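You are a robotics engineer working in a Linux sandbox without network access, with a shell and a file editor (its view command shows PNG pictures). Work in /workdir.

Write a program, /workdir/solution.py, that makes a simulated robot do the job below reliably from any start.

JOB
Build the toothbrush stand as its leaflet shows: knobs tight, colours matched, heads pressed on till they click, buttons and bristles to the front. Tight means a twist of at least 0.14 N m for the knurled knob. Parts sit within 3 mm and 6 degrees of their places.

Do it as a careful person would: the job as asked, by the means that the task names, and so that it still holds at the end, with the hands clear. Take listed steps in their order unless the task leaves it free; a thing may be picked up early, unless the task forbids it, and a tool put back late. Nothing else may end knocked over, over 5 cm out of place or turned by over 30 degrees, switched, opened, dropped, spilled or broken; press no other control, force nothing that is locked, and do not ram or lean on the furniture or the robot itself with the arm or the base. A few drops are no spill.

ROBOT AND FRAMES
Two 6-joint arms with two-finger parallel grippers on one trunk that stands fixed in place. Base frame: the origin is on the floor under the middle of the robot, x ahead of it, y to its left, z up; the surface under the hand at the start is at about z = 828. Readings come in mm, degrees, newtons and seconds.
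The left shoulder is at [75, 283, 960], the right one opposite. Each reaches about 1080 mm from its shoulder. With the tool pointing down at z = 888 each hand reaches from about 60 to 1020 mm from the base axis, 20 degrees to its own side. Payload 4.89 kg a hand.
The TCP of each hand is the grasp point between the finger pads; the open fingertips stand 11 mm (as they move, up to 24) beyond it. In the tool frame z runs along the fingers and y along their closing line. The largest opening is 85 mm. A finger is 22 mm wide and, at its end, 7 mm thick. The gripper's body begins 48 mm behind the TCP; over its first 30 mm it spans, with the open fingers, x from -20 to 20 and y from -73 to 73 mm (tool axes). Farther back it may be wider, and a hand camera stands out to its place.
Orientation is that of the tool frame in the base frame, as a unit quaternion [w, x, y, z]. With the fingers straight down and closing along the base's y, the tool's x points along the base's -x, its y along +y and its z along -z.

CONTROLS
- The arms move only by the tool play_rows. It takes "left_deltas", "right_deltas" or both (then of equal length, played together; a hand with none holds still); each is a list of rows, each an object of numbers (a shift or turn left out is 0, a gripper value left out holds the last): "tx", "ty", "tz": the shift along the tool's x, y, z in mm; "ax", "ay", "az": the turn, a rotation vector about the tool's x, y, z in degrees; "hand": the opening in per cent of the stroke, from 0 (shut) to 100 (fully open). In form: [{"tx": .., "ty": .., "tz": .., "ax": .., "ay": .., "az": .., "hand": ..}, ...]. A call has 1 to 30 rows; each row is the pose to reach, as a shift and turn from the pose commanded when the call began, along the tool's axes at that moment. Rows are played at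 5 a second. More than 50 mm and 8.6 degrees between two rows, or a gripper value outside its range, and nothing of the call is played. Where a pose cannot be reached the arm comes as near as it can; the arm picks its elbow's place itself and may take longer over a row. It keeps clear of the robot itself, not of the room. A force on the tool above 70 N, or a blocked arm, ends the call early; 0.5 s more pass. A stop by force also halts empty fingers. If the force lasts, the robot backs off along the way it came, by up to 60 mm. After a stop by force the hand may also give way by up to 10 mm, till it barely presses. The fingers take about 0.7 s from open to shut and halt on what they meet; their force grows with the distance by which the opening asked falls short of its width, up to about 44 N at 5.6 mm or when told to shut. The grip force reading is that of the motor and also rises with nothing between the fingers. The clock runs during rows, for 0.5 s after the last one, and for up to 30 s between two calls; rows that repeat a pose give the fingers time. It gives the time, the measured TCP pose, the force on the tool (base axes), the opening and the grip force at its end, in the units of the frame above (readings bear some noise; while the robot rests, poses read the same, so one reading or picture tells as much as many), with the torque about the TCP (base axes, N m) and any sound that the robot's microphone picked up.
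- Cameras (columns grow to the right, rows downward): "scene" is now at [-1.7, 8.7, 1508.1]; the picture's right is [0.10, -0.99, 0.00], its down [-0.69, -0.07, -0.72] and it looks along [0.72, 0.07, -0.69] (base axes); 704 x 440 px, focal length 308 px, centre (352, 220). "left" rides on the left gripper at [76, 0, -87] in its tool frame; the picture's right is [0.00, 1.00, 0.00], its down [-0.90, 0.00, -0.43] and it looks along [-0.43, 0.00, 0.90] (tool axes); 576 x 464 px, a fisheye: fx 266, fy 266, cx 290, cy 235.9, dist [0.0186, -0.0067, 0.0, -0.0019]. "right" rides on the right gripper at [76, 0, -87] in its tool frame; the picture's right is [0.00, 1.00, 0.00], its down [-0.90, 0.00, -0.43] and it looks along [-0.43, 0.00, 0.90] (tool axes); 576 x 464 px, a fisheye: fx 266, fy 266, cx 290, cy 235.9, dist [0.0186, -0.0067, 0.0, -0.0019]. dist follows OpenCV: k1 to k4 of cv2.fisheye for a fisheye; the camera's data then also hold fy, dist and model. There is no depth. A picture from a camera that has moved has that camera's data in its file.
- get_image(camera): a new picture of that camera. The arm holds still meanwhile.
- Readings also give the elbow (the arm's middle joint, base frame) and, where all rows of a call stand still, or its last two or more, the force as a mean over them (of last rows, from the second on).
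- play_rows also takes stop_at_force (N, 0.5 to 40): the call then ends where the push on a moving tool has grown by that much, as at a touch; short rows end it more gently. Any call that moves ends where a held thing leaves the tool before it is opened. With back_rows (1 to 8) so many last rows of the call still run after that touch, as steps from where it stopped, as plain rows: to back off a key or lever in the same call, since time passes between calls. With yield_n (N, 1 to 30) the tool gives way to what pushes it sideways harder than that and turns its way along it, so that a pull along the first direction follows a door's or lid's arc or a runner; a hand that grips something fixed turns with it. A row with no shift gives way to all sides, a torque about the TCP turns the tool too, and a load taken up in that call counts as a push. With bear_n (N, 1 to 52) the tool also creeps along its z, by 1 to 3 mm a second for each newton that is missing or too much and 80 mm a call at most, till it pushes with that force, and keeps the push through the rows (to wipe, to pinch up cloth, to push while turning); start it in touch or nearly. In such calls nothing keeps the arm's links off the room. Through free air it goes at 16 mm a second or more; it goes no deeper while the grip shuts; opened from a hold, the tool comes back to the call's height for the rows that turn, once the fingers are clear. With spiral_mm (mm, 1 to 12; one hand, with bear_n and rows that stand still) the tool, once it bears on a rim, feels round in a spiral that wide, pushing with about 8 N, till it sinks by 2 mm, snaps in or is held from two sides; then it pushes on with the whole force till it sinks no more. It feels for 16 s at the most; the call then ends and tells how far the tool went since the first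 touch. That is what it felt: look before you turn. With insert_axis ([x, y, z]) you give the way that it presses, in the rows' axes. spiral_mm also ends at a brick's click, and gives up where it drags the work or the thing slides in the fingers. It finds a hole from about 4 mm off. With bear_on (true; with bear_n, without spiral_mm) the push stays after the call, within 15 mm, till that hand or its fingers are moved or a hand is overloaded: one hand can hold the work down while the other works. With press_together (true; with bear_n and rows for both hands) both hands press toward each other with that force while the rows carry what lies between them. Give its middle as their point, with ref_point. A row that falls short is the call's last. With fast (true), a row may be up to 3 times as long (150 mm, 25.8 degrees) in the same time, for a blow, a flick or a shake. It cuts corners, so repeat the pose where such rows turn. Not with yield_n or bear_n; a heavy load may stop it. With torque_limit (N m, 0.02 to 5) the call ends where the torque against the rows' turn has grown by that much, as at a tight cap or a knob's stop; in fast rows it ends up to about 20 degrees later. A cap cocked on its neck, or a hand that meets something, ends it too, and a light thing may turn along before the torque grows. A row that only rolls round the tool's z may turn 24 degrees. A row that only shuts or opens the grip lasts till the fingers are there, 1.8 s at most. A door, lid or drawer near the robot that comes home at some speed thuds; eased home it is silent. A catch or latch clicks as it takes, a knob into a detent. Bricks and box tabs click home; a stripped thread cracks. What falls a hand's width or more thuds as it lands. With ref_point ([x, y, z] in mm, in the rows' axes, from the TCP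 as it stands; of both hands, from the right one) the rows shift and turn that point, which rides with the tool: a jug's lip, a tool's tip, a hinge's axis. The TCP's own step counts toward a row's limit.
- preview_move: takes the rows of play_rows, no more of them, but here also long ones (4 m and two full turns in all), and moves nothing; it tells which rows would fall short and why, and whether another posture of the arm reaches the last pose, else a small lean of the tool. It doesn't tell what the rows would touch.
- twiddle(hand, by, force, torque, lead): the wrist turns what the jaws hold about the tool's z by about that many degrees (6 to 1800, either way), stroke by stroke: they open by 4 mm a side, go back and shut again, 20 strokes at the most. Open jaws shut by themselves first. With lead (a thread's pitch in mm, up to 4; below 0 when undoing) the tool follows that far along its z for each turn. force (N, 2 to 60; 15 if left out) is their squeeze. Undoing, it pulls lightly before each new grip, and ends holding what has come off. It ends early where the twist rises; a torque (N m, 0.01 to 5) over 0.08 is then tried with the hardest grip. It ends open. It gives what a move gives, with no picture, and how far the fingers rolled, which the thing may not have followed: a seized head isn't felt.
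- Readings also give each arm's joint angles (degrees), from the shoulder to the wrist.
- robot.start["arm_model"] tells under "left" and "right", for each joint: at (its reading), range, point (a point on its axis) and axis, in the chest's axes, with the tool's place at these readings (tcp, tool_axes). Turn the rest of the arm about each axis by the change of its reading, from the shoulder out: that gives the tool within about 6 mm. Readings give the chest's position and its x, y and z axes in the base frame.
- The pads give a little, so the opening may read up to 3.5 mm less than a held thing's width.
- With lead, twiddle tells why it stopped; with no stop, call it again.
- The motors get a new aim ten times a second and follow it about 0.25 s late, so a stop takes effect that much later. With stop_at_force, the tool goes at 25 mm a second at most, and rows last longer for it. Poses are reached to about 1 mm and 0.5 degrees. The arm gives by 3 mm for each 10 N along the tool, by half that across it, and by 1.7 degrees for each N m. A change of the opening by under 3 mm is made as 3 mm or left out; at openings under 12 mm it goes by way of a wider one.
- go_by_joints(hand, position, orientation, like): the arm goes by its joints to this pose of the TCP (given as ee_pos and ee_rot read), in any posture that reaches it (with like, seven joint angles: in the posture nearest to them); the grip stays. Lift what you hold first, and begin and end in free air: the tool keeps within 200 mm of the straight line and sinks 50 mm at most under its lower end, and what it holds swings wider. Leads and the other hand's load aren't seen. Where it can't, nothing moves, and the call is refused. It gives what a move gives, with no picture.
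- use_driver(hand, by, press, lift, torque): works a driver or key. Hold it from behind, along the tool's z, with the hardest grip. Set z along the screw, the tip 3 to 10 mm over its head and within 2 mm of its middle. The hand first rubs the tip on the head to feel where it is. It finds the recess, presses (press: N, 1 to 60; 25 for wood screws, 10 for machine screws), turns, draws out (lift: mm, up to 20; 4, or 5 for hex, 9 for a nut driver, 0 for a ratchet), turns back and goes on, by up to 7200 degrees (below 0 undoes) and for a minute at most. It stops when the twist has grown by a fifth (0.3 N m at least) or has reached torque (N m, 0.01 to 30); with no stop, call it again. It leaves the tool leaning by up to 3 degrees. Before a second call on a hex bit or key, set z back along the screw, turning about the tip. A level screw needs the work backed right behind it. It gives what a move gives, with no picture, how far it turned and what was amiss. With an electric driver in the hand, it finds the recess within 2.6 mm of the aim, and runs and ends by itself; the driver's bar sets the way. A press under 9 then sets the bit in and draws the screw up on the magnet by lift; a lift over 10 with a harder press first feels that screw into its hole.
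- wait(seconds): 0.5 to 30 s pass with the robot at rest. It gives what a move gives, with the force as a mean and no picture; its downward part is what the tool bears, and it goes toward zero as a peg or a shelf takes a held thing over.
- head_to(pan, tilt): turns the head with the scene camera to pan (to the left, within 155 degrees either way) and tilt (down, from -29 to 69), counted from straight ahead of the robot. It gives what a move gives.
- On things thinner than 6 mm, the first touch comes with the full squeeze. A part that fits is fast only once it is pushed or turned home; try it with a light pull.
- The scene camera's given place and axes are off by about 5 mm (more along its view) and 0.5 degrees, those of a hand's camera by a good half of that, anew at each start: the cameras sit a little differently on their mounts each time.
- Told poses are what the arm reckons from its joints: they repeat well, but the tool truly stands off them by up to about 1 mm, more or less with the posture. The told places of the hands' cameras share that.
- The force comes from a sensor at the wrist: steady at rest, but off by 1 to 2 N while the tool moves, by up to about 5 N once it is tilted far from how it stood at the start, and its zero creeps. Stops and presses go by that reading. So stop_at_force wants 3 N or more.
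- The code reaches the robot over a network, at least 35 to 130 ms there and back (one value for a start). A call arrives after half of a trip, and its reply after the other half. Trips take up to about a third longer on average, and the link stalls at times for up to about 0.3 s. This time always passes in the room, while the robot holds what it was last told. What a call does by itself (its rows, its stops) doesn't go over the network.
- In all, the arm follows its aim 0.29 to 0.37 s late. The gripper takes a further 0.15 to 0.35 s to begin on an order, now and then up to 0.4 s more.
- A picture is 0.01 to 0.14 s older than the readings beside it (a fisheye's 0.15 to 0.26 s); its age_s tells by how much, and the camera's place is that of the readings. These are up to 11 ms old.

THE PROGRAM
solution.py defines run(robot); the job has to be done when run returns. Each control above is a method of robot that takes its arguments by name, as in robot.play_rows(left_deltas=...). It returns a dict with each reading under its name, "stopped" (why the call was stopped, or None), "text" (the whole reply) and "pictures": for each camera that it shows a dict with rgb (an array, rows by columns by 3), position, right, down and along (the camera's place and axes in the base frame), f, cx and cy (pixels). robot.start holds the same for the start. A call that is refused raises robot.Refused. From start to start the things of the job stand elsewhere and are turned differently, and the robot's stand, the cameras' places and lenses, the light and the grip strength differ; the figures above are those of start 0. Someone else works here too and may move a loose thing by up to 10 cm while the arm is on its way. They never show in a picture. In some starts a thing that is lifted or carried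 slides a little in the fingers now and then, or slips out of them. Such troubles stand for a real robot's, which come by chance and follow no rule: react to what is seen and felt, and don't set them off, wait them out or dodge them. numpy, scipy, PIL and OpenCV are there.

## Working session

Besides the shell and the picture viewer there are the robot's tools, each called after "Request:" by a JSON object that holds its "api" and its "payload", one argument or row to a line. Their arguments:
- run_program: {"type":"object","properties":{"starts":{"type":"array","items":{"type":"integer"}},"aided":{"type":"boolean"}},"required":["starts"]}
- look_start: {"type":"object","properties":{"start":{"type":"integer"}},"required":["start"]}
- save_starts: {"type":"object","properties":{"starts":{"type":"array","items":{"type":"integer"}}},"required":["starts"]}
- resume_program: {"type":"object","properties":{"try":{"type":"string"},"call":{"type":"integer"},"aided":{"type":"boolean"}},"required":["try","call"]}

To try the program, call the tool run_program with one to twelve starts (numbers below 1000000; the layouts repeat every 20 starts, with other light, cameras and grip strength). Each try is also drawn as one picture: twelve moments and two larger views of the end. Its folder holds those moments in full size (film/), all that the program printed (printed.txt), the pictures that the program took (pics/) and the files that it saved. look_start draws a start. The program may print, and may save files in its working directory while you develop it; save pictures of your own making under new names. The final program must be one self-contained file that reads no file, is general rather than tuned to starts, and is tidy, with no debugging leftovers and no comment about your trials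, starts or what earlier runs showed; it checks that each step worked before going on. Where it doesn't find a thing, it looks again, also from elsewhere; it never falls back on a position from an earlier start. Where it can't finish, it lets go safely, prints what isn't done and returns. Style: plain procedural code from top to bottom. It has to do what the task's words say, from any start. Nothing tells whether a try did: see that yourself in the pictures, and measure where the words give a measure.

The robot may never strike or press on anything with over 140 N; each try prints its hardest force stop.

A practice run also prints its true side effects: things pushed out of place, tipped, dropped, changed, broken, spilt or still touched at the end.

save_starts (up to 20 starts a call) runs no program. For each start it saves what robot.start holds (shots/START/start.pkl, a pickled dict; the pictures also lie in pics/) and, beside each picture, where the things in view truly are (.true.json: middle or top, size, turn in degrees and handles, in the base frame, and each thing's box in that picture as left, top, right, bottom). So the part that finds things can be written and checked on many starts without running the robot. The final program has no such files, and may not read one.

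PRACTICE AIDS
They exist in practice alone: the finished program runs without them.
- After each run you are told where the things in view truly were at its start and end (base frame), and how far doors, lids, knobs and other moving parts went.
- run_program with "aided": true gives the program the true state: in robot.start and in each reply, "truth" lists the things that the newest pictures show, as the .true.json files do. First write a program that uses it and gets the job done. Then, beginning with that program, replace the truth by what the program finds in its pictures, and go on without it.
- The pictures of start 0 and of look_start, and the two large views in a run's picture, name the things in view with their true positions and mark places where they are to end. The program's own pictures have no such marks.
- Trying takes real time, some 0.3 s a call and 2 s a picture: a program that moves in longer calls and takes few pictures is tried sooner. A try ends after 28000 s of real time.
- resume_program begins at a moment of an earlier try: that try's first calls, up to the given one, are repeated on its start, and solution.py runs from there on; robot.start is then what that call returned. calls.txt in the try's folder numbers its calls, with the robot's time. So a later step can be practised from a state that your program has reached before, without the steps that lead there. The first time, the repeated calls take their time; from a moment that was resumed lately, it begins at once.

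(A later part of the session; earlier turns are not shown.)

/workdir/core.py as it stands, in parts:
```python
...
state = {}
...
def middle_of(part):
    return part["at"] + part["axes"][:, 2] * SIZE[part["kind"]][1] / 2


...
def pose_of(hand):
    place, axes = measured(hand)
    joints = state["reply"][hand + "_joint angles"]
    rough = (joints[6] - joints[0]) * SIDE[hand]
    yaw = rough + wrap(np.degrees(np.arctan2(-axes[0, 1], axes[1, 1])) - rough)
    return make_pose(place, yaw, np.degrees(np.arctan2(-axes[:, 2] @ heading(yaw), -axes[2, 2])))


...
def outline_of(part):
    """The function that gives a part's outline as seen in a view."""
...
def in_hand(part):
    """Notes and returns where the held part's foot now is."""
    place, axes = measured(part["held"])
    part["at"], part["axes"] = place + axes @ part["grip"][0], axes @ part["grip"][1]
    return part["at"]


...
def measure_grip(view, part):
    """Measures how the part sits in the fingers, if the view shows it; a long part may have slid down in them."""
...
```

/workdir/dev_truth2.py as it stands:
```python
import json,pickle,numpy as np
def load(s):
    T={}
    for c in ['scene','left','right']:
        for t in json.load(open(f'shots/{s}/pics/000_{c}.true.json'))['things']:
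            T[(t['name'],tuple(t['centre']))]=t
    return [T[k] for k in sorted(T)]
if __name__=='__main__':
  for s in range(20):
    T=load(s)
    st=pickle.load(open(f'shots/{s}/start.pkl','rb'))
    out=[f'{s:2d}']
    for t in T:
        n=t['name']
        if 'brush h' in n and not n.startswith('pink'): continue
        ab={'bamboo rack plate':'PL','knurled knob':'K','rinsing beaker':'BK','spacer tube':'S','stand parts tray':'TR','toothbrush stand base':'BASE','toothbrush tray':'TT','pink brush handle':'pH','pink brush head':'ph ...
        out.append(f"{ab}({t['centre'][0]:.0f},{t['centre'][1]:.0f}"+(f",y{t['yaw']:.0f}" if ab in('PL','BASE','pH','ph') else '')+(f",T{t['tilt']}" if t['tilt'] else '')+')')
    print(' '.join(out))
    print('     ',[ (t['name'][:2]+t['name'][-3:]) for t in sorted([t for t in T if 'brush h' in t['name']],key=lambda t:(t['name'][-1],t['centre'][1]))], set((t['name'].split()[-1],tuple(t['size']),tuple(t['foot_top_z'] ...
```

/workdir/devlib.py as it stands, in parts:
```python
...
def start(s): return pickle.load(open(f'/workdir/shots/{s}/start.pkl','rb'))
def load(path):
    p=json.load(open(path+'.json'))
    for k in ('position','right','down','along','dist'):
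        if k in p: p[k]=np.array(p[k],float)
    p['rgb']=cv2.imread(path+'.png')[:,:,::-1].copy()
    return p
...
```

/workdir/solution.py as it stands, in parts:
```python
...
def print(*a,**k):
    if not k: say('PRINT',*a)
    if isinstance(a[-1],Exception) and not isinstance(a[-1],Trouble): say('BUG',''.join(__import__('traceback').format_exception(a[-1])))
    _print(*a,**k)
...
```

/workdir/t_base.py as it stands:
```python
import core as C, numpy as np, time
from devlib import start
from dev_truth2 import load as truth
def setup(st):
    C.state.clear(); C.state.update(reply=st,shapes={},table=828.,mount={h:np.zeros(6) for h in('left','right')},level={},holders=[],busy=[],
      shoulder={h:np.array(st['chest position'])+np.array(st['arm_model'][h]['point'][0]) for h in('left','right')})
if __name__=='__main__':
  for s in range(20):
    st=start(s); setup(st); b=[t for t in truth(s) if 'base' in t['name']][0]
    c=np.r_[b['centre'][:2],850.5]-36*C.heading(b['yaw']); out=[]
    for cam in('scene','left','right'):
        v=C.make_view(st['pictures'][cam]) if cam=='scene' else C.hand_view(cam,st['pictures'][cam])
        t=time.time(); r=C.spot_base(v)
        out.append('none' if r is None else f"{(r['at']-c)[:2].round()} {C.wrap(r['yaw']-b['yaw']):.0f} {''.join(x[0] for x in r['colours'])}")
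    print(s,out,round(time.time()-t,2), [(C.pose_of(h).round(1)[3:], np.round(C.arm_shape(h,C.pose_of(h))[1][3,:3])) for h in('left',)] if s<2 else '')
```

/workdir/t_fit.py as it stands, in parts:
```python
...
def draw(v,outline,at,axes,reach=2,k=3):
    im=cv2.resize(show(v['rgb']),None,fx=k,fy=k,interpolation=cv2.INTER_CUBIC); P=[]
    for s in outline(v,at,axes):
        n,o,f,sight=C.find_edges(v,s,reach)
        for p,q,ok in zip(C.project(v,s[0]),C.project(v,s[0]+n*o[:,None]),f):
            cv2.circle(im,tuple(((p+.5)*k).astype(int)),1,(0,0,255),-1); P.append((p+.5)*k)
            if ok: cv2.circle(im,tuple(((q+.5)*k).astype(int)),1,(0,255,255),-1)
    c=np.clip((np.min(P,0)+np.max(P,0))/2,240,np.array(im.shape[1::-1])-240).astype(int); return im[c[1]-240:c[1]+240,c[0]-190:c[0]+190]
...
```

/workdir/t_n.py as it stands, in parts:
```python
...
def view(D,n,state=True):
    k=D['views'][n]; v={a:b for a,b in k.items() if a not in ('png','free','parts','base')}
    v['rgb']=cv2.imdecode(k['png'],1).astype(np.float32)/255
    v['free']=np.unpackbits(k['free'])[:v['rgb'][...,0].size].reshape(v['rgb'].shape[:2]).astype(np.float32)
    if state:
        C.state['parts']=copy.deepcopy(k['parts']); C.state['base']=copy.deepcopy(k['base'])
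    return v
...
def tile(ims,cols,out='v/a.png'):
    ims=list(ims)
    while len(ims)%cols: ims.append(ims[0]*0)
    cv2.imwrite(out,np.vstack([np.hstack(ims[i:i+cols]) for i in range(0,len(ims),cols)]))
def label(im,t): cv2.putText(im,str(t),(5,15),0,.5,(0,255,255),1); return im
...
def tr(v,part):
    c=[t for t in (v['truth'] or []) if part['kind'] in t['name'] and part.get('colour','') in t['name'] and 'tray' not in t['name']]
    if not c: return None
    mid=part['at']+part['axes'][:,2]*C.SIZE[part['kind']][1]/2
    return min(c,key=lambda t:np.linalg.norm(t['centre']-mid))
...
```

```bash
cd /workdir && cat > t_ge.py <<'E'
import core as C, numpy as np, pickle, cv2, sys, copy, time
from t_base import setup
from devlib import start
from scipy.spatial.transform import Rotation as R
from t_n import view,tr,draw,tile,label,show
G=pickle.load(open('grips.pkl','rb'))
setup(start(0))
def prep(g):
    r,n,op,k=g; v=view({'views':{n:k}},n); p=C.state['parts'][k['part']]; h=p['held']
    pl,ax=k['tool']; x,y,z,w=R.from_matrix(ax).as_quat()
    C.state['reply']={h+'_ee_pos':pl,h+'_ee_rot':[w,x,y,z],h+'_joint angles':[0]*7,h+'_opening':op,'time':0}
    return v,p,tr(v,p)
def err(p,t): return C.middle_of(p)-t['centre'], np.degrees(np.arccos(min(1,p['axes'][2,2])))
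if __name__=='__main__':
    kind=sys.argv[1]; E=[]; last=[0]
    f=C.fit_outline
    def g2(*a,**k): r=f(*a,**k); last[0]=r; return r
    C.fit_outline=g2
    t0=time.time()
    for i,g in enumerate(G):
        if g[3]['parts'][g[3]['part']]['kind']!=kind: continue
        v,p,t=prep(g)
        if t is None: continue
        C.in_hand(p); e0,l0=err(p,t); C.measure_grip(v,p); e,l=err(p,t); E.append(e)
        if np.abs(e-(1,0.5,0)).max()>2.6 or abs(l-t['tilt'])>2 or abs(e0[2])>8:
            print(i,g[0],g[1],'op',g[2],'tilt',round(C.pose_of(p['held'])[4]),'before',e0.round(1),'after',e.round(1),f"lean {l:.1f}/{t['tilt']} share {last[0][2]:.2f}({last[0][3]})")
    E=np.array(E); print(len(E),np.median(E,0).round(2),np.percentile(np.abs(E-np.median(E,0)),[50,90,97],axis=0).round(2).tolist(),round(time.time()-t0,1))
E
python3 t_ge.py handle; python3 t_ge.py spacer; python3 t_ge.py beaker
```

```text
33 022_start88 48 op 25.8 tilt 0 before [-1.9 -0.9 -0.4] after [-2.6 -1.3  1.7] lean 1.1/1 share 0.50(50)
42 022_start90 42 op 21.1 tilt -10 before [ 0.1  0.5 33.6] after [ 1.1  1.9 -2. ] lean 0.5/0 share 0.53(54)
95 025_start104 50 op 25.7 tilt -21 before [-0.8 -0.4 -0.1] after [-6.7 -6.6  6.7] lean 5.7/0 share 0.47(45)
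96 025_start104 51 op 25.7 tilt -14 before [-5.7 -6.2  8.1] after [-0.1 -0.7  1.4] lean 5.2/6 share 0.70(70)
143 028_start125 95 op 25.9 tilt -20 before [ 1.  -0.7 -1.3] after [-2.4  1.4 -2. ] lean 1.6/1 share 0.46(47)
176 029_start129 58 op 25.6 tilt 0 before [-1.4  1.5 -0.8] after [-1.7  1.3 -1.1] lean 0.5/1 share 0.74(74)
245 030_start151 114 op 25.6 tilt 0 before [-0.1 -0.7 21.1] after [ 0.2 -1.5 -0. ] lean 0.2/0 share 0.49(53)
279 032_start151 55 op 22.4 tilt 0 before [ 0.1  0.  31.1] after [1.1 0.2 0.3] lean 0.3/0 share 0.49(50)
281 032_start151 60 op 25.6 tilt 0 before [-0.4 -0.1 17.3] after [ 0.2 -1.2  0.1] lean 0.4/0 share 0.65(68)
407 040_start223 55 op 25.6 tilt 0 before [-0.2  0.2 -0.9] after [-3.6 -3.5  9.1] lean 2.4/1 share 0.49(45)
408 040_start223 56 op 25.6 tilt 2 before [-2.8 -2.8  9.3] after [ 0.4 -0.3  1.3] lean 2.2/2 share 0.69(67)
413 040_start224 44 op 25.5 tilt -20 before [-1.1 -1.  -0.7] after [ 3.9  2.5 -2.2] lean 3.0/0 share 0.54(56)
414 040_start224 45 op 25.5 tilt -23 before [ 4.8  2.8 -2.3] after [ 6.2  4.8 -4.1] lean 2.0/3 share 0.58(60)
417 040_start224 54 op 24.0 tilt 0 before [ 0.   0.3 26.2] after [ 0.2 -0.4 -0.1] lean 0.3/0 share 0.56(58)
445 040_start228 50 op 25.5 tilt 0 before [-0.3  0.1  3.6] after [-1.9 -0.6  2.8] lean 0.6/0 share 0.39(35)
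486 043_start233 64 op 24.5 tilt -10 before [-0.2  0.5 25.1] after [-0.7  1.  -0.6] lean 0.3/0 share 0.70(72)
493 043_start234 46 op 25.7 tilt 0 before [ 0.2  0.  -0. ] after [-4.4 -5.5 11.1] lean 3.7/0 share 0.51(46)
494 043_start234 47 op 25.7 tilt 4 before [-4.1 -5.4 11.3] after [-0.3 -1.   1.4] lean 3.3/4 share 0.58(57)
565 044_start244 54 op 25.6 tilt -20 before [ 0.5 -1.9 -1.2] after [-1.9 -4.5  3.1] lean 2.4/1 share 0.61(61)
566 044_start244 55 op 25.6 tilt -17 before [-1.1 -3.9  3.3] after [-0.2 -4.1  3.1] lean 1.0/3 share 0.62(61)
573 044_start245 42 op 25.7 tilt -10 before [ 1.6 -2.2  0.4] after [ 0.4 -2.9  3.7] lean 1.4/0 share 0.69(66)
587 044_start247 50 op 21.2 tilt -1 before [-7.8  0.  32.4] after [ -6.1   1.1 -10.7] lean 1.3/12 share 0.32(33)
588 044_start247 51 op 21.2 tilt -1 before [ -5.5   1.6 -10.1] after [ -6.8   1.4 -12.3] lean 3.1/12 share 0.30(31)
307 [ 0.28  0.15 -0.03] [[0.64, 0.79, 0.51], [1.38, 1.69, 1.47], [2.19, 2.23, 2.73]] 24.6
0 021_start61 25 op 15.2 tilt 0 before [  19.7 -172.1  106.3] after [  20.  -172.1  107.7] lean 0.3/0 share 0.82(31)
1 021_start61 28 op 15.9 tilt 0 before [ -30.7 -209.7   87. ] after [ -30.6 -209.6   88.1] lean 0.2/0 share 0.97(38)
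3 021_start62 25 op 16.0 tilt 0 before [  -4.  -296.8  102.8] after [  -3.9 -296.9  104.4] lean 0.2/0 share 0.90(36)
4 021_start62 28 op 14.8 tilt -20 before [   6.  -210.8   87.3] after [   5.8 -210.1   87.9] lean 0.4/0 share 0.71(30)
5 021_start63 25 op 15.5 tilt 0 before [ 161.1 -246.7  105.3] after [ 161.1 -246.6  106. ] lean 0.1/0 share 0.74(28)
6 021_start63 28 op 15.8 tilt 0 before [ -33.7 -208.6   87.6] after [ -33.6 -209.1   88.1] lean 0.0/0 share 0.85(34)
7 021_start68 25 op 14.7 tilt 0 before [  66.4 -166.8  104.6] after [  66.5 -166.5  105.6] lean 0.3/0 share 0.89(33)
8 021_start68 32 op 16.1 tilt 0 before [  10.2 -210.2   87.2] after [  10.2 -209.7   87.7] lean 0.1/0 share 0.88(38)
9 021_start70 25 op 15.6 tilt 0 before [ -17.7 -291.   106. ] after [ -17.7 -291.5  106.3] lean 0.1/0 share 0.90(36)
10 021_start70 28 op 14.8 tilt -30 before [  -2.3 -214.8   89.6] after [  -2.6 -213.9   90.2] lean 0.2/0 share 0.62(26)
11 021_start75 25 op 15.5 tilt 0 before [ 102.1 -174.7  105.6] after [ 102.3 -174.1  106.4] lean 0.0/0 share 0.86(36)
12 021_start75 28 op 14.9 tilt 0 before [  14.1 -210.7   87.7] after [  14.3 -209.8   88.4] lean 0.1/0 share 0.76(31)
13 021_start76 25 op 15.6 tilt 0 before [  41.8 -184.4  106.1] after [  41.8 -184.   106.3] lean 0.2/0 share 0.73(30)
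14 021_start76 28 op 15.6 tilt 0 before [  11.3 -211.9   84.8] after [  11.  -211.8   85.3] lean 0.4/0 share 0.90(37)
15 021_start79 25 op 16.0 tilt 0 before [ 107.1 -173.2  106.2] after [ 107.1 -172.9  106.9] lean 0.3/0 share 0.83(34)
16 021_start79 28 op 14.8 tilt 0 before [   4.7 -211.7   88. ] after [   4.6 -212.    88.5] lean 0.2/0 share 0.89(33)
17 022_start81 25 op 15.6 tilt 0 before [  20.4 -172.7  104.9] after [  20.5 -172.6  105.9] lean 0.2/0 share 0.90(36)
18 022_start81 28 op 16.0 tilt 0 before [ -33.3 -209.8   88.2] after [ -33.5 -209.5   89.5] lean 0.1/0 share 0.93(37)
24 022_start83 25 op 15.7 tilt 0 before [ 159.  -247.9  105.5] after [ 159.  -248.1  106. ] lean 0.3/0 share 0.88(35)
25 022_start83 28 op 16.0 tilt 0 before [ -38.7 -209.6   88.9] after [ -38.4 -209.9   89.6] lean 0.3/0 share 0.93(39)
31 022_start88 25 op 14.8 tilt 0 before [  66.7 -168.8  105. ] after [  66.2 -169.4  105.7] lean 0.2/0 share 0.95(35)
32 022_start88 28 op 15.6 tilt 0 before [   9.1 -212.    88.8] after [   8.9 -213.    90.2] lean 0.3/0 share 0.88(37)
39 022_start90 25 op 15.6 tilt 0 before [ -19.1 -289.   104.9] after [ -19.1 -288.9  106.1] lean 0.3/0 share 0.90(35)
40 022_start90 28 op 14.8 tilt -30 before [   1.6 -211.8   86.5] after [   1.2 -211.    86.7] lean 0.4/0 share 0.61(25)
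47 023_start95 25 op 15.6 tilt 0 before [ 100.6 -175.7  105.1] after [ 100.7 -175.7  106. ] lean 0.1/0 share 0.93(37)
48 023_start95 28 op 14.8 tilt 0 before [  12.5 -211.    89.8] after [  12.7 -211.4   90.8] lean 0.3/0 share 0.95(35)
54 023_start98 25 op 14.8 tilt 0 before [  75.8 -359.7  104.9] after [  75.7 -359.7  105.4] lean 0.1/0 share 0.95(36)
55 023_start98 28 op 15.6 tilt -10 before [  38.  -208.2   89. ] after [  38.  -208.6   89.4] lean 0.3/0 share 0.88(37)
62 024_start100 25 op 16.0 tilt 0 before [  23.4 -176.   107.3] after [  23.4 -176.1  108.3] lean 0.4/0 share 0.95(37)
63 024_start100 28 op 15.7 tilt 0 before [  11.1 -211.8   89.6] after [  11.3 -211.6   90.9] lean 0.5/0 share 0.98(40)
69 024_start102 25 op 16.0 tilt 0 before [  -1.7 -297.5  104.8] after [  -1.8 -298.   105.5] lean 0.5/0 share 0.80(33)
70 024_start102 28 op 14.8 tilt -20 before [   5.6 -212.4   90. ] after [   6.3 -212.9   90.5] lean 0.2/0 share 0.65(28)
76 024_start105 25 op 15.6 tilt 0 before [  87.2 -339.8  105.5] after [  87.1 -338.9  106.5] lean 0.2/0 share 1.00(41)
77 024_start105 28 op 15.9 tilt 0 before [ -37.3 -208.8   89.7] after [ -37.5 -208.4   91.1] lean 0.4/0 share 0.90(38)
85 024_start106 33 op 15.6 tilt 0 before [ 125.1 -314.4  104.5] after [ 125.5 -313.5  105.6] lean 0.1/0 share 0.83(34)
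86 024_start106 36 op 14.8 tilt 0 before [-102.2 -186.6   85.6] after [-102.1 -186.5   87.3] lean 0.3/0 share 0.95(35)
92 025_start104 25 op 16.1 tilt -10 before [ 133.9 -298.2  105.5] after [ 134.1 -298.1  106.1] lean 0.3/0 share 0.91(40)
93 025_start104 28 op 14.9 tilt -20 before [ -24.6 -211.4   87.5] after [ -23.9 -210.6   88.1] lean 0.0/0 share 0.71(29)
101 025_start112 25 op 14.8 tilt -1 before [  29.2 -153.2  106. ] after [  29.4 -152.3  106.6] lean 0.3/0 share 0.90(36)
102 025_start112 28 op 16.0 tilt 0 before [  23.8 -209.8   88.2] after [  23.6 -209.4   89.4] lean 0.2/0 share 0.95(40)
108 025_start113 25 op 15.7 tilt 0 before [  95.6 -284.4  103.1] after [  95.4 -284.7  103.9] lean 0.0/0 share 0.97(39)
116 025_start117 25 op 14.9 tilt 0 before [ -13.8 -381.6  106.8] after [ -13.6 -381.2  108.3] lean 0.3/0 share 0.97(35)
117 025_start117 26 op 14.9 tilt 0 before [-1.9  0.   1.6] after [-1.8 -0.2  1.2] lean 0.3/1 share 0.97(36)
118 025_start117 29 op 15.7 tilt 0 before [ 127.2 -169.3   87.4] after [ 127.3 -168.9   88.4] lean 0.1/0 share 0.86(36)
124 027_start118 33 op 14.8 tilt 0 before [  77.5 -358.3  106.6] after [  77.7 -358.4  107.8] lean 0.5/0 share 1.00(36)
125 027_start118 44 op 15.8 tilt 0 before [  37.8 -208.    86.5] after [  37.7 -207.7   87.1] lean 0.4/0 share 0.92(35)
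128 027_start119 29 op 14.8 tilt 0 before [  82.7 -270.1  117.3] after [  82.7 -269.7  117.9] lean 0.2/106 share 0.92(34)
130 027_start120 33 op 14.9 tilt 0 before [  23.5 -175.1  105.2] after [  23.7 -175.4  107. ] lean 0.4/0 share 0.97(35)
133 027_start121 25 op 15.6 tilt 0 before [  19.7 -172.4  105. ] after [  19.9 -172.2  106.1] lean 0.2/0 share 0.97(39)
134 028_start122 25 op 15.9 tilt 0 before [  -2.7 -298.1  106. ] after [  -2.7 -298.2  107. ] lean 0.1/0 share 0.79(31)
135 028_start122 36 op 15.6 tilt 0 before [   7.  -212.4   87.7] after [   7.  -212.6   88.4] lean 0.2/0 share 0.85(33)
137 028_start123 64 op 15.9 tilt 0 before [ -35.6 -412.5  103.8] after [ -35.5 -412.   104.9] lean 0.3/90 share 0.88(37)
139 028_start124 101 op 14.8 tilt -20 before [  13.7 -244.5  129.6] after [  13.8 -244.7  130.3] lean 0.1/90 share 0.69(27)
141 028_start125 25 op 15.5 tilt 0 before [  87.8 -340.2  106. ] after [  87.8 -340.6  106.6] lean 0.4/0 share 0.93(37)
142 028_start125 36 op 15.9 tilt 10 before [ -34.8 -208.4   86.1] after [ -34.6 -208.6   87.1] lean 0.2/0 share 0.54(20)
145 029_start126 25 op 16.0 tilt 0 before [ 124.5 -314.6  105.6] after [ 123.9 -314.1  105.5] lean 0.1/0 share 0.95(39)
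146 029_start126 28 op 14.7 tilt 0 before [-101.2 -185.9   88. ] after [-101.5 -185.5   88. ] lean 0.0/0 share 0.94(34)
152 029_start127 25 op 14.8 tilt 0 before [  53.3 -289.2  106.4] after [  53.1 -288.9  106.9] lean 0.1/0 share 0.92(33)
153 029_start127 28 op 15.6 tilt 0 before [ -16.5 -211.7   88.6] after [ -16.5 -211.5   89.6] lean 0.4/0 share 0.87(34)
160 029_start128 25 op 14.8 tilt 0 before [  67.2 -167.   104.9] after [  67.4 -166.6  106.1] lean 0.3/0 share 0.95(35)
161 029_start128 28 op 15.6 tilt 0 before [   7.  -211.1   86.7] after [   7.1 -210.6   87.5] lean 0.1/0 share 0.83(35)
170 029_start129 25 op 15.6 tilt 0 before [  53.5 -248.4  104.9] after [  53.6 -247.6  105.9] lean 0.3/0 share 0.90(38)
171 029_start129 28 op 14.8 tilt 0 before [  -2.5 -211.9   87.4] after [  -2.4 -210.9   88.7] lean 0.2/0 share 0.78(31)
178 029_start133 25 op 14.8 tilt 0 before [  96.5 -282.9  104.6] after [  96.1 -282.3  105. ] lean 0.1/0 share 0.89(33)
185 029_start137 25 op 14.8 tilt 0 before [ -13.2 -382.2  104.7] after [ -13.3 -382.1  104.9] lean 0.0/0 share 0.92(35)
186 029_start137 28 op 14.8 tilt 0 before [ 128.8 -167.8   87.8] after [ 128.5 -168.    87.5] lean 0.2/0 share 0.70(26)
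192 029_start138 25 op 14.9 tilt 0 before [  75.6 -357.9  107.3] after [  75.7 -357.5  108.3] lean 0.5/0 share 0.95(35)
193 029_start138 28 op 14.9 tilt -10 before [  38.9 -206.7   87.2] after [  38.9 -206.9   87.7] lean 0.2/0 share 0.80(32)
199 029_start145 25 op 15.6 tilt 0 before [  86.  -339.1  106.2] after [  86.  -339.   106.8] lean 0.0/0 share 0.95(38)
200 029_start145 28 op 16.0 tilt 0 before [ -36.1 -208.3   88.1] after [ -36.3 -207.7   88.7] lean 0.1/0 share 0.93(39)
206 030_start139 25 op 16.0 tilt 0 before [ 106.7 -173.2  105.2] after [ 106.6 -173.3  105.7] lean 0.1/0 share 0.85(33)
207 030_start139 28 op 14.7 tilt 0 before [   4.3 -212.8   87.6] after [   4.2 -212.6   88.5] lean 0.3/0 share 0.89(32)
213 030_start140 25 op 16.0 tilt 0 before [  21.9 -176.5  105.7] after [  21.7 -176.2  106.5] lean 0.3/0 share 0.93(40)
214 030_start140 28 op 16.0 tilt 0 before [  13.  -211.8   87.3] after [  12.8 -212.    88.1] lean 0.1/0 share 0.95(37)
219 030_start141 25 op 15.7 tilt 0 before [  21.  -172.8  106.1] after [  20.9 -173.   105.8] lean 0.3/0 share 0.82(33)
220 030_start141 28 op 15.7 tilt 0 before [ -30.2 -210.2   87.8] after [ -29.9 -210.6   89.3] lean 0.3/0 share 0.88(35)
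221 030_start142 25 op 16.0 tilt 0 before [  -2.  -296.3  104.7] after [  -1.9 -296.1  105.3] lean 0.1/0 share 0.82(33)
222 030_start142 28 op 14.7 tilt -20 before [   5.8 -212.3   87.3] after [   5.8 -211.8   87.9] lean 0.2/0 share 0.68(28)
223 030_start143 25 op 15.7 tilt 0 before [ 159.  -247.1  106. ] after [ 159.2 -247.7  106.5] lean 0.1/0 share 0.83(35)
224 030_start143 28 op 16.0 tilt 0 before [ -35.3 -209.6   87.3] after [ -35.1 -210.4   88.2] lean 0.2/0 share 0.95(39)
230 030_start144 25 op 15.9 tilt -10 before [ 135.2 -298.2  105.3] after [ 135.  -298.7  106.3] lean 0.3/0 share 0.62(25)
231 030_start144 28 op 14.9 tilt -20 before [ -24.9 -211.1   87.9] after [ -24.9 -211.6   81.9] lean 0.4/0 share 0.78(31)
232 030_start150 25 op 15.5 tilt 0 before [ -17.7 -290.5  106.7] after [ -17.8 -291.3  107.6] lean 0.2/0 share 0.92(35)
233 030_start150 36 op 14.9 tilt -30 before [  -1.5 -212.3   88.4] after [  -1.4 -212.2   77.7] lean 0.4/0 share 0.87(33)
239 030_start151 25 op 16.0 tilt -10 before [  99.4 -283.8  107.3] after [  99.5 -283.7  108. ] lean 0.5/0 share 0.84(37)
240 030_start151 28 op 14.8 tilt -10 before [  -5.2 -212.3   88.4] after [  -5.  -212.2   89.6] lean 0.0/0 share 0.95(36)
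241 030_start151 29 op 14.8 tilt -10 before [-0.1 -0.  23. ] after [-0.1 -0.1  0.8] lean 0.0/0 share 0.97(38)
242 030_start151 39 op 14.8 tilt -10 before [  -8.5 -212.    87.9] after [  -8.4 -211.8   88.2] lean 0.1/0 share 0.97(38)
250 030_start152 25 op 14.7 tilt 0 before [  30.  -152.2  104.9] after [  30.  -152.2  105.6] lean 0.0/0 share 0.94(34)
251 030_start152 28 op 15.9 tilt 0 before [  24.1 -211.6   85.1] after [  24.  -211.8   85.8] lean 0.3/0 share 0.88(35)
256 030_start154 25 op 15.7 tilt 0 before [ 105.6 -108.7  104.5] after [ 105.5 -109.3  105.2] lean 0.2/0 share 0.98(40)
257 030_start154 28 op 15.0 tilt 0 before [ -38.7 -208.7   86.3] after [ -38.7 -209.1   87. ] lean 0.0/0 share 0.90(35)
258 030_start154 29 op 5.9 tilt 0 before [ 6.   5.  35.6] after [ 6.   5.  35.6] lean 0.2/12 share 0.00(0)
259 030_start155 25 op 15.6 tilt 0 before [ 102.3 -176.1  105.1] after [ 102.1 -177.1  105.8] lean 0.2/0 share 0.81(34)
260 030_start155 28 op 14.8 tilt 0 before [  11.3 -212.3   88. ] after [  11.3 -213.2   89.5] lean 0.3/0 share 0.86(32)
267 032_start148 25 op 14.8 tilt 0 before [  66.3 -168.8  105.4] after [  65.9 -169.4  105.8] lean 0.1/0 share 0.92(35)
268 032_start148 28 op 15.7 tilt 0 before [   9.6 -213.    87.1] after [   9.3 -213.9   88.5] lean 0.2/0 share 0.90(37)
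274 032_start151 25 op 16.0 tilt -10 before [ 100.1 -283.8  107.2] after [ 100.2 -283.7  108. ] lean 0.4/0 share 0.84(37)
275 032_start151 28 op 14.8 tilt -10 before [  -4.7 -211.7   87.7] after [  -4.6 -211.3   88.3] lean 0.4/0 share 0.85(34)
283 032_start154 25 op 15.7 tilt 0 before [ 103.4 -109.5  104.2] after [ 103.  -110.5  104.6] lean 0.1/0 share 0.93(38)
285 032_start154 29 op 15.0 tilt 0 before [ -37.7 -210.8   85.8] after [ -37.8 -211.4   86.8] lean 0.2/0 share 0.87(34)
286 032_start200 33 op 15.9 tilt 0 before [  21.2 -177.1  104.9] after [  21.9 -177.9  105.9] lean 0.1/0 share 0.90(37)
287 032_start200 36 op 15.9 tilt 0 before [  12.8 -212.4   87.2] after [  12.8 -212.8   87.9] lean 0.2/0 share 0.98(41)
293 032_start201 25 op 15.5 tilt 0 before [  20.2 -171.9  104.1] after [  20.2 -171.4  105. ] lean 0.2/0 share 0.95(38)
< truncated lines 129-141 >
...6(29)
325 037_start12 25 op 14.7 tilt 0 before [  28.9 -152.9  105.6] after [  29.  -152.4  106.1] lean 0.1/0 share 1.00(38)
326 037_start12 28 op 16.0 tilt 0 before [  20.8 -211.5   87.5] after [  20.9 -211.2   88.2] lean 0.4/0 share 0.95(39)
327 037_start14 25 op 15.6 tilt 0 before [ 104.5 -108.2  107. ] after [ 104.3 -108.2  107.6] lean 0.4/0 share 0.82(32)
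328 037_start14 28 op 14.8 tilt 0 before [ -39.4 -208.6   86.5] after [ -39.5 -208.9   87.2] lean 0.1/0 share 0.89(32)
329 037_start17 25 op 14.8 tilt 0 before [ -14.7 -381.5  105.8] after [ -15.  -380.9   94.4] lean 0.1/0 share 0.95(35)
331 037_start17 29 op 15.1 tilt 0 before [ 129.5 -167.5   87.4] after [ 129.4 -166.3   88.2] lean 0.4/0 share 0.86(32)
333 037_start2 25 op 16.0 tilt 0 before [  -2.8 -296.6  106.9] after [  -2.6 -296.2  108. ] lean 0.3/0 share 0.80(33)
334 037_start2 28 op 15.0 tilt -20 before [   4.8 -211.4   87.2] after [   4.8 -210.9   87.8] lean 0.4/0 share 0.62(26)
335 037_start3 25 op 15.6 tilt 0 before [ 161.5 -246.2  105.4] after [ 161.3 -246.1  105.8] lean 0.2/0 share 0.90(35)
336 037_start3 28 op 16.0 tilt 0 before [ -35.6 -208.5   87.3] after [ -35.6 -208.3   88.6] lean 0.1/0 share 0.97(39)
337 037_start5 25 op 15.6 tilt 0 before [  86.7 -339.9  104.6] after [  86.8 -340.5  105.5] lean 0.0/0 share 1.00(41)
338 037_start5 28 op 16.0 tilt 0 before [ -35.9 -209.    87.4] after [ -35.9 -209.2   89. ] lean 0.1/0 share 0.88(35)
339 037_start6 25 op 16.0 tilt 0 before [ 126.  -314.4  106.1] after [ 126.4 -313.7  106.8] lean 0.2/0 share 0.88(36)
340 037_start6 28 op 15.3 tilt 0 before [-101.5 -184.7   88. ] after [-101.7 -183.6   88. ] lean 0.2/0 share 0.82(32)
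341 037_start7 25 op 14.9 tilt 0 before [  53.8 -289.1  104.9] after [  53.5 -288.4  105.5] lean 0.3/0 share 0.95(35)
342 037_start7 28 op 15.5 tilt 0 before [ -15.9 -211.    88.1] after [ -15.7 -210.5   89.4] lean 0.2/0 share 0.85(34)
344 037_start9 25 op 15.6 tilt 0 before [  53.8 -247.5  105.2] after [  53.9 -247.9  106.1] lean 0.2/0 share 0.93(39)
345 037_start9 28 op 15.6 tilt 0 before [  -3.3 -213.7   86.6] after [  -3.3 -213.8   87.4] lean 0.3/0 share 0.84(32)
346 038_start1 25 op 15.6 tilt 0 before [  18.7 -171.7  106.6] after [  18.7 -171.9  107.5] lean 0.2/0 share 0.90(37)
347 038_start1 28 op 16.0 tilt 0 before [ -31.3 -209.3   88. ] after [ -31.2 -209.4   89. ] lean 0.3/0 share 0.88(35)
348 038_start10 25 op 15.6 tilt 0 before [ -19.3 -291.1  104.6] after [ -19.1 -291.4  105.9] lean 0.4/0 share 0.93(37)
349 038_start10 36 op 14.8 tilt -30 before [-1.00e-01 -2.13e+02  8.72e+01] after [-1.000e-01 -2.129e+02  8.770e+01] lean 0.2/0 share 0.50(20)
350 038_start4 33 op 15.8 tilt -10 before [ 134.  -298.1  105. ] after [ 134.2 -298.   105.7] lean 0.1/0 share 0.84(37)
351 038_start4 36 op 14.9 tilt -20 before [ -26.5 -209.6   88. ] after [ -26.2 -209.4   88.7] lean 0.2/0 share 0.76(32)
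352 038_start5 25 op 15.6 tilt 0 before [  87.  -340.3  104.9] after [  86.9 -340.8  105.7] lean 0.1/0 share 0.98(40)
353 038_start5 28 op 14.8 tilt 0 before [ -36.1 -210.1   87. ] after [ -35.8 -210.5   88.4] lean 0.2/0 share 0.86(32)
355 038_start6 25 op 16.0 tilt 0 before [ 125.6 -314.   104.3] after [ 126.  -313.4  104.8] lean 0.3/0 share 0.78(32)
356 038_start6 28 op 15.0 tilt 0 before [ -99.6 -185.7   87.4] after [ -99.9 -184.7   87.3] lean 0.3/0 share 0.78(31)
357 038_start7 25 op 14.9 tilt 0 before [  52.6 -288.8  106.1] after [  52.4 -288.   106.9] lean 0.2/0 share 0.97(36)
358 038_start7 31 op 15.5 tilt 10 before [ -15.7 -209.8   88.3] after [ -15.3 -209.1   89.7] lean 0.4/0 share 0.42(16)
359 038_start8 28 op 14.9 tilt 0 before [  63.9 -168.6  104.3] after [  63.9 -168.5  104.9] lean 0.2/0 share 0.83(30)
360 038_start8 34 op 15.7 tilt 0 before [   9.6 -211.5   87. ] after [   9.6 -211.3   87.4] lean 0.2/0 share 0.83(34)
361 038_start9 25 op 15.6 tilt 0 before [  52.9 -247.6  103.9] after [  52.8 -248.1  104.5] lean 0.2/0 share 0.98(40)
362 038_start9 28 op 15.3 tilt 0 before [  -3.4 -212.    87.5] after [  -3.5 -211.6   88.2] lean 0.1/0 share 0.89(34)
363 039_start0 28 op 16.0 tilt 0 before [  22.2 -174.9  106.4] after [  22.2 -175.   107.3] lean 0.1/0 share 0.90(36)
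364 039_start0 34 op 16.0 tilt 0 before [  15.2 -210.7   88.1] after [  15.6 -210.    89.5] lean 0.2/0 share 0.83(34)
365 039_start13 28 op 14.8 tilt 0 before [  97.1 -281.8  103.7] after [  96.8 -281.3  104. ] lean 0.3/0 share 0.84(31)
367 039_start15 25 op 15.7 tilt 0 before [ 103.6 -174.1  106.3] after [ 103.6 -173.3  106.8] lean 0.3/0 share 0.97(39)
369 039_start15 32 op 14.9 tilt 0 before [  12.1 -210.7   88.3] after [  12.2 -210.1   89.2] lean 0.2/0 share 0.95(37)
370 039_start16 25 op 15.6 tilt 0 before [  40.5 -184.4  105.4] after [  40.6 -185.1  106.1] lean 0.3/0 share 0.83(34)
371 039_start16 28 op 15.6 tilt 0 before [  12.2 -211.8   87.8] after [  12.2 -212.5   88.3] lean 0.4/0 share 0.85(35)
372 039_start18 25 op 14.9 tilt 0 before [  76.9 -358.4  105. ] after [  77.2 -357.8  105.7] lean 0.2/0 share 0.97(36)
373 039_start18 28 op 14.9 tilt -11 before [  38.3 -208.5   87.7] after [  38.7 -208.1   87.7] lean 0.2/0 share 0.85(33)
374 039_start19 25 op 16.0 tilt 0 before [ 106.9 -173.8  105. ] after [ 106.6 -173.9  105.8] lean 0.4/0 share 0.85(34)
375 039_start19 28 op 14.7 tilt 0 before [   3.9 -213.    86.8] after [   3.8 -213.    87.3] lean 0.4/0 share 0.95(36)
376 039_start7 25 op 14.9 tilt 0 before [  52.6 -287.9  105. ] after [  52.5 -287.5  106. ] lean 0.4/0 share 0.97(36)
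377 039_start7 31 op 15.5 tilt 10 before [ -16.  -210.5   87.2] after [ -15.9 -210.4   89.1] lean 0.3/0 share 0.46(17)
378 039_start8 28 op 14.9 tilt 0 before [  66.1 -167.8  104.6] after [  65.7 -168.2  104.9] lean 0.0/0 share 0.82(31)
379 039_start8 32 op 15.7 tilt 0 before [   9.  -212.2   86.6] after [   8.7 -212.8   86.9] lean 0.2/0 share 0.88(35)
380 040_start220 28 op 15.9 tilt 0 before [  22.6 -177.   105. ] after [  22.9 -177.5  106.7] lean 0.3/0 share 0.97(39)
381 040_start220 34 op 15.9 tilt 0 before [  14.5 -212.1   88. ] after [  14.3 -212.6   88.9] lean 0.2/0 share 0.85(34)
387 040_start221 25 op 15.6 tilt 0 before [  19.8 -170.8  106.5] after [  20.2 -170.   107.8] lean 0.4/0 share 0.93(37)
388 040_start221 28 op 16.0 tilt 0 before [ -32.1 -208.2   87.2] after [ -32.5 -207.7   88.3] lean 0.4/0 share 0.95(38)
395 040_start222 28 op 16.0 tilt 0 before [  -2.9 -296.   105.3] after [  -2.5 -295.4  106.4] lean 0.2/0 share 0.88(36)
396 040_start222 34 op 14.8 tilt -20 before [   5.2 -210.6   88.1] after [   5.  -209.9   88.7] lean 0.3/0 share 0.71(30)
402 040_start223 25 op 15.6 tilt 0 before [ 161.3 -246.4  104.9] after [ 161.3 -245.8  105.6] lean 0.4/0 share 0.83(35)
404 040_start223 29 op 16.0 tilt 0 before [ -37.  -207.8   86.8] after [ -37.2 -206.9   87.9] lean 0.0/0 share 0.98(40)
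411 040_start224 25 op 16.1 tilt -10 before [ 135.5 -297.8  106. ] after [ 135.7 -298.5  107. ] lean 0.3/0 share 0.84(37)
412 040_start224 28 op 14.7 tilt -20 before [ -25.6 -211.6   87.2] after [ -25.3 -211.2   87.9] lean 0.2/0 share 0.57(24)
420 040_start225 25 op 15.6 tilt 0 before [  86.8 -338.7  107.5] after [  87.  -337.3  108. ] lean 0.6/0 share 0.95(39)
422 040_start225 29 op 14.8 tilt 0 before [ -35.1 -209.    87.9] after [ -35.3 -207.9   82. ] lean 0.0/0 share 0.89(33)
429 040_start226 25 op 15.7 tilt 0 before [ 125.4 -313.2  105.1] after [ 126.1 -312.4  106.1] lean 0.3/0 share 0.90(37)
430 040_start226 28 op 14.9 tilt 0 before [-102.3 -186.1   87.5] after [-102.7 -185.1   87.5] lean 0.3/0 share 0.82(32)
436 040_start227 25 op 14.8 tilt 0 before [  52.3 -289.1  104.5] after [  52.1 -288.4  105.2] lean 0.5/0 share 0.90(35)
437 040_start227 31 op 15.7 tilt 0 before [ -16.  -210.5   87. ] after [ -16.  -210.3   88.5] lean 0.4/0 share 0.90(38)
443 040_start228 28 op 15.2 tilt 0 before [  65.7 -169.3  107.3] after [  65.6 -169.4  106.7] lean 0.5/0 share 0.92(34)
444 040_start228 34 op 15.6 tilt 0 before [  10.4 -213.1   87.5] after [  10.  -213.9   87.8] lean 0.2/0 share 0.78(31)
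450 040_start229 25 op 14.8 tilt 0 before [  54.4 -247.5  106. ] after [  54.  -246.2   84.2] lean 0.0/0 share 0.85(34)
451 040_start229 28 op 14.8 tilt 0 before [  -1.9 -210.6   87.9] after [  -1.7 -209.1   89.7] lean 0.2/0 share 0.88(35)
458 040_start230 25 op 15.6 tilt 0 before [ -18.3 -290.7  105.7] after [ -18.4 -291.2  106.1] lean 0.2/0 share 0.95(38)
459 040_start230 31 op 14.7 tilt -30 before [  -0.9 -212.    86.3] after [  -0.9 -211.8   86.7] lean 0.4/0 share 0.62(26)
466 040_start231 25 op 16.1 tilt 0 before [  98.6 -284.3  105.3] after [  98.5 -284.   106.1] lean 0.2/0 share 0.88(36)
467 040_start231 28 op 14.9 tilt -10 before [  -5.3 -210.3   88. ] after [  -5.2 -209.1   88.7] lean 0.2/0 share 0.85(34)
474 043_start232 25 op 14.8 tilt 0 before [  29.  -153.3  106.7] after [  29.  -153.9  107.6] lean 0.1/0 share 1.00(38)
475 043_start232 28 op 15.9 tilt 0 before [  22.2 -211.7   88.5] after [  22.6 -212.2   89.6] lean 0.1/0 share 0.95(39)
481 043_start233 28 op 15.6 tilt 0 before [  95.6 -283.3  105.3] after [  95.8 -282.8  106.6] lean 0.1/0 share 0.95(36)
488 043_start234 25 op 15.6 tilt 0 before [ 105.2 -107.8  105.8] after [ 105.3 -107.2  107.1] lean 0.2/0 share 0.83(34)
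490 043_start234 29 op 14.8 tilt 0 before [ -39.2 -208.1   87.2] after [ -39.6 -208.    87. ] lean 0.1/0 share 0.86(31)
498 043_start235 25 op 15.6 tilt 0 before [ 101.3 -177.3  104.7] after [ 101.3 -177.5  105.9] lean 0.3/0 share 0.95(38)
499 043_start235 31 op 14.8 tilt 0 before [  12.3 -213.2   89. ] after [  12.3 -213.5   90.3] lean 0.3/0 share 0.97(35)
505 043_start236 25 op 15.6 tilt 0 before [  42.1 -184.1  106.3] after [  42.  -184.1  107.4] lean 0.2/0 share 0.92(36)
506 043_start236 28 op 15.6 tilt 0 before [  10.3 -211.1   87.7] after [  10.5 -211.8   88.4] lean 0.4/0 share 0.82(33)
512 043_start237 25 op 14.9 tilt 0 before [ -13.4 -379.9  105.7] after [ -13.4 -379.1  106.1] lean 0.3/0 share 0.97(37)
513 043_start237 28 op 15.5 tilt 0 before [ 129.1 -167.5   86.8] after [ 129.3 -166.7   87.9] lean 0.3/0 share 0.90(38)
519 043_start238 25 op 14.7 tilt 0 before [  76.6 -358.7  103.2] after [  76.6 -358.3  103.9] lean 0.4/0 share 0.90(35)
520 043_start238 28 op 14.7 tilt -10 before [  39.8 -208.6   86.3] after [  40.3 -208.1   86.8] lean 0.4/0 share 0.83(34)
527 043_start239 25 op 16.1 tilt 0 before [ 107.3 -173.8  105. ] after [ 107.3 -174.3  105.5] lean 0.2/0 share 0.85(35)
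528 043_start239 28 op 14.9 tilt 0 before [   4.9 -213.6   87.7] after [   4.8 -214.    88.2] lean 0.3/0 share 0.92(35)
534 043_start240 28 op 15.6 tilt 0 before [  21.3 -176.7  106.1] after [  20.9 -175.9  107.4] lean 0.1/0 share 0.83(34)
535 043_start240 34 op 16.0 tilt 0 before [  14.  -211.9   88.3] after [  14.2 -211.5   89.5] lean 0.3/0 share 0.88(36)
541 043_start241 25 op 14.9 tilt 0 before [  20.3 -171.6  106.5] after [  20.4 -171.7  108.1] lean 0.1/0 share 0.95(35)
542 043_start241 28 op 15.8 tilt 0 before [ -30.2 -209.6   87.8] after [ -30.1 -209.9   88.6] lean 0.1/0 share 0.97(38)
548 043_start242 28 op 16.0 tilt 0 before [  -1.3 -295.5  106.5] after [  -0.8 -294.9  108.1] lean 0.4/0 share 0.85(35)
549 043_start242 34 op 14.8 tilt -20 before [   4.8 -210.9   87.5] after [   4.5 -210.3   87.9] lean 0.2/0 share 0.56(23)
556 043_start243 25 op 15.5 tilt 0 before [ 160.2 -246.7  106.3] after [ 160.  -246.8  107. ] lean 0.5/0 share 0.90(36)
557 043_start243 28 op 15.5 tilt 0 before [ -36.6 -209.1   87.6] after [ -36.4 -208.7   88.6] lean 0.2/0 share 0.95(39)
563 044_start244 33 op 16.0 tilt -10 before [ 133.4 -298.3  103.9] after [ 133.4 -298.   105.2] lean 0.2/0 share 0.60(26)
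564 044_start244 36 op 14.8 tilt -19 before [ -25.1 -210.5   86.6] after [ -24.7 -210.2   87. ] lean 0.3/0 share 0.69(29)
571 044_start245 25 op 15.6 tilt 0 before [  87.9 -339.6  105.5] after [  88.  -339.2  106.2] lean 0.0/0 share 1.00(40)
572 044_start245 28 op 14.8 tilt 0 before [ -37.1 -207.5   88.1] after [ -37.4 -207.2   88.8] lean 0.2/0 share 0.97(35)
578 044_start246 26 op 14.7 tilt 0 before [ 125.1 -314.3  104.9] after [ 125.  -313.9  105.8] lean 0.2/0 share 0.92(33)
579 044_start246 29 op 14.7 tilt 0 before [-101.7 -186.5   86.7] after [-101.9 -186.2   88.5] lean 0.2/0 share 0.84(32)
585 044_start247 25 op 14.7 tilt 0 before [  53.2 -289.   105. ] after [  52.9 -288.5  105.2] lean 0.4/0 share 0.92(35)
586 044_start247 28 op 16.1 tilt 0 before [ -16.5 -211.3   86.8] after [ -16.7 -210.6   87.3] lean 0.2/0 share 0.98(40)
593 044_start248 28 op 14.8 tilt 0 before [  65.1 -166.5  105.6] after [  65.5 -165.8  106.6] lean 0.3/0 share 0.95(36)
594 044_start248 29 op 14.8 tilt 0 before [-1.9  2.5  0.8] after [-1.9  2.6  0.7] lean 0.2/0 share 0.92(35)
595 044_start248 35 op 15.6 tilt 0 before [  10.3 -210.3   87.8] after [  10.5 -209.3   89.1] lean 0.2/0 share 0.90(37)
602 044_start249 25 op 15.7 tilt 0 before [  54.6 -246.4  106.5] after [  54.5 -245.7  107.1] lean 0.0/0 share 0.95(40)
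603 044_start249 28 op 14.7 tilt 0 before [  -4.  -211.2   88.5] after [  -3.9 -210.4   90.4] lean 0.1/0 share 0.88(35)
604 044_start249 29 op 14.7 tilt 0 before [-1.4  1.3  2.7] after [-1.4  1.4  2.6] lean 0.0/0 share 0.85(34)
610 044_start250 25 op 15.7 tilt 0 before [ -18.  -290.2  105.5] after [ -18.  -290.1  106.1] lean 0.5/0 share 0.85(33)
611 044_start250 36 op 14.9 tilt -30 before [  -2.9 -211.3   86.5] after [  -2.9 -211.3   86.9] lean 0.1/0 share 0.49(21)
618 044_start251 25 op 16.1 tilt 0 before [ 100.7 -283.3  106.1] after [ 100.4 -282.5  106.9] lean 0.2/0 share 0.90(38)
619 044_start251 28 op 14.9 tilt -10 before [  -6.  -210.7   87. ] after [  -5.9 -210.    87.7] lean 0.3/0 share 0.88(36)
625 044_start252 25 op 14.9 tilt 0 before [  28.9 -153.6  104.3] after [  28.9 -154.4  105.3] lean 0.2/0 share 0.97(37)
626 044_start252 28 op 15.9 tilt 0 before [  20.9 -212.5   85.2] after [  21.  -212.8   85.9] lean 0.3/0 share 0.93(38)
632 044_start253 28 op 14.8 tilt 0 before [  96.6 -282.8  104.9] after [  96.8 -283.1  107.9] lean 0.3/0 share 0.95(35)
639 044_start254 25 op 15.6 tilt 0 before [ 104.3 -107.9  105.2] after [ 104.3 -107.3  105.8] lean 0.0/0 share 0.86(37)
640 044_start254 28 op 15.1 tilt 0 before [ -38.7 -208.1   87.7] after [ -38.8 -207.7   89. ] lean 0.1/0 share 0.95(37)
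646 044_start255 25 op 15.6 tilt 0 before [ 101.4 -176.   104.4] after [ 101.2 -176.9  104.6] lean 0.0/0 share 0.88(35)
647 044_start255 31 op 14.8 tilt 0 before [  11.  -212.3   88.8] after [  11.  -213.3   89.7] lean 0.0/0 share 0.89(34)
263 [  10.19 -210.33   89.68] [[27.9, 36.99, 15.6], [107.47, 209.61, 88.03], [124.11, 211.34, 89.27]] 7.1
38 022_start88 73 op 55.5 tilt 0 before [-0.8 -0.2 -0.1] after [-1.7  0.2 -0. ] lean 0.8/0 share 1.00(42)
138 028_start123 76 op 54.5 tilt -2 before [-0.8 -0.5 25.4] after [-2.  -0.4  2.2] lean 1.3/1 share 0.86(37)
480 043_start232 68 op 55.7 tilt 0 before [-1.2 -0.1  0.5] after [-1.9  0.9  0.6] lean 1.0/0 share 0.95(39)
84 [0.05 0.23 0.54] [[0.59, 0.47, 0.47], [1.34, 1.3, 1.06], [1.63, 1.6, 1.29]] 2.4
```

```bash
cd /workdir && cat > t_y.py <<'E'
from t_ge import *
ims=[]
for i in (95,407,413,493,565,143,445,573):
    v,p,t=prep(G[i]); C.in_hand(p)
    a=draw(v,C.outline_of(p),p['at'],p['axes'],5,3,110,330-100)
    C.measure_grip(v,p)
    b=draw(v,C.outline_of(p),p['at'],p['axes'],1.5,3,110,330-100)
    ims+= [label(a,i),b]
tile(ims,8)
E
python3 t_y.py
```

```text
(no output)
```

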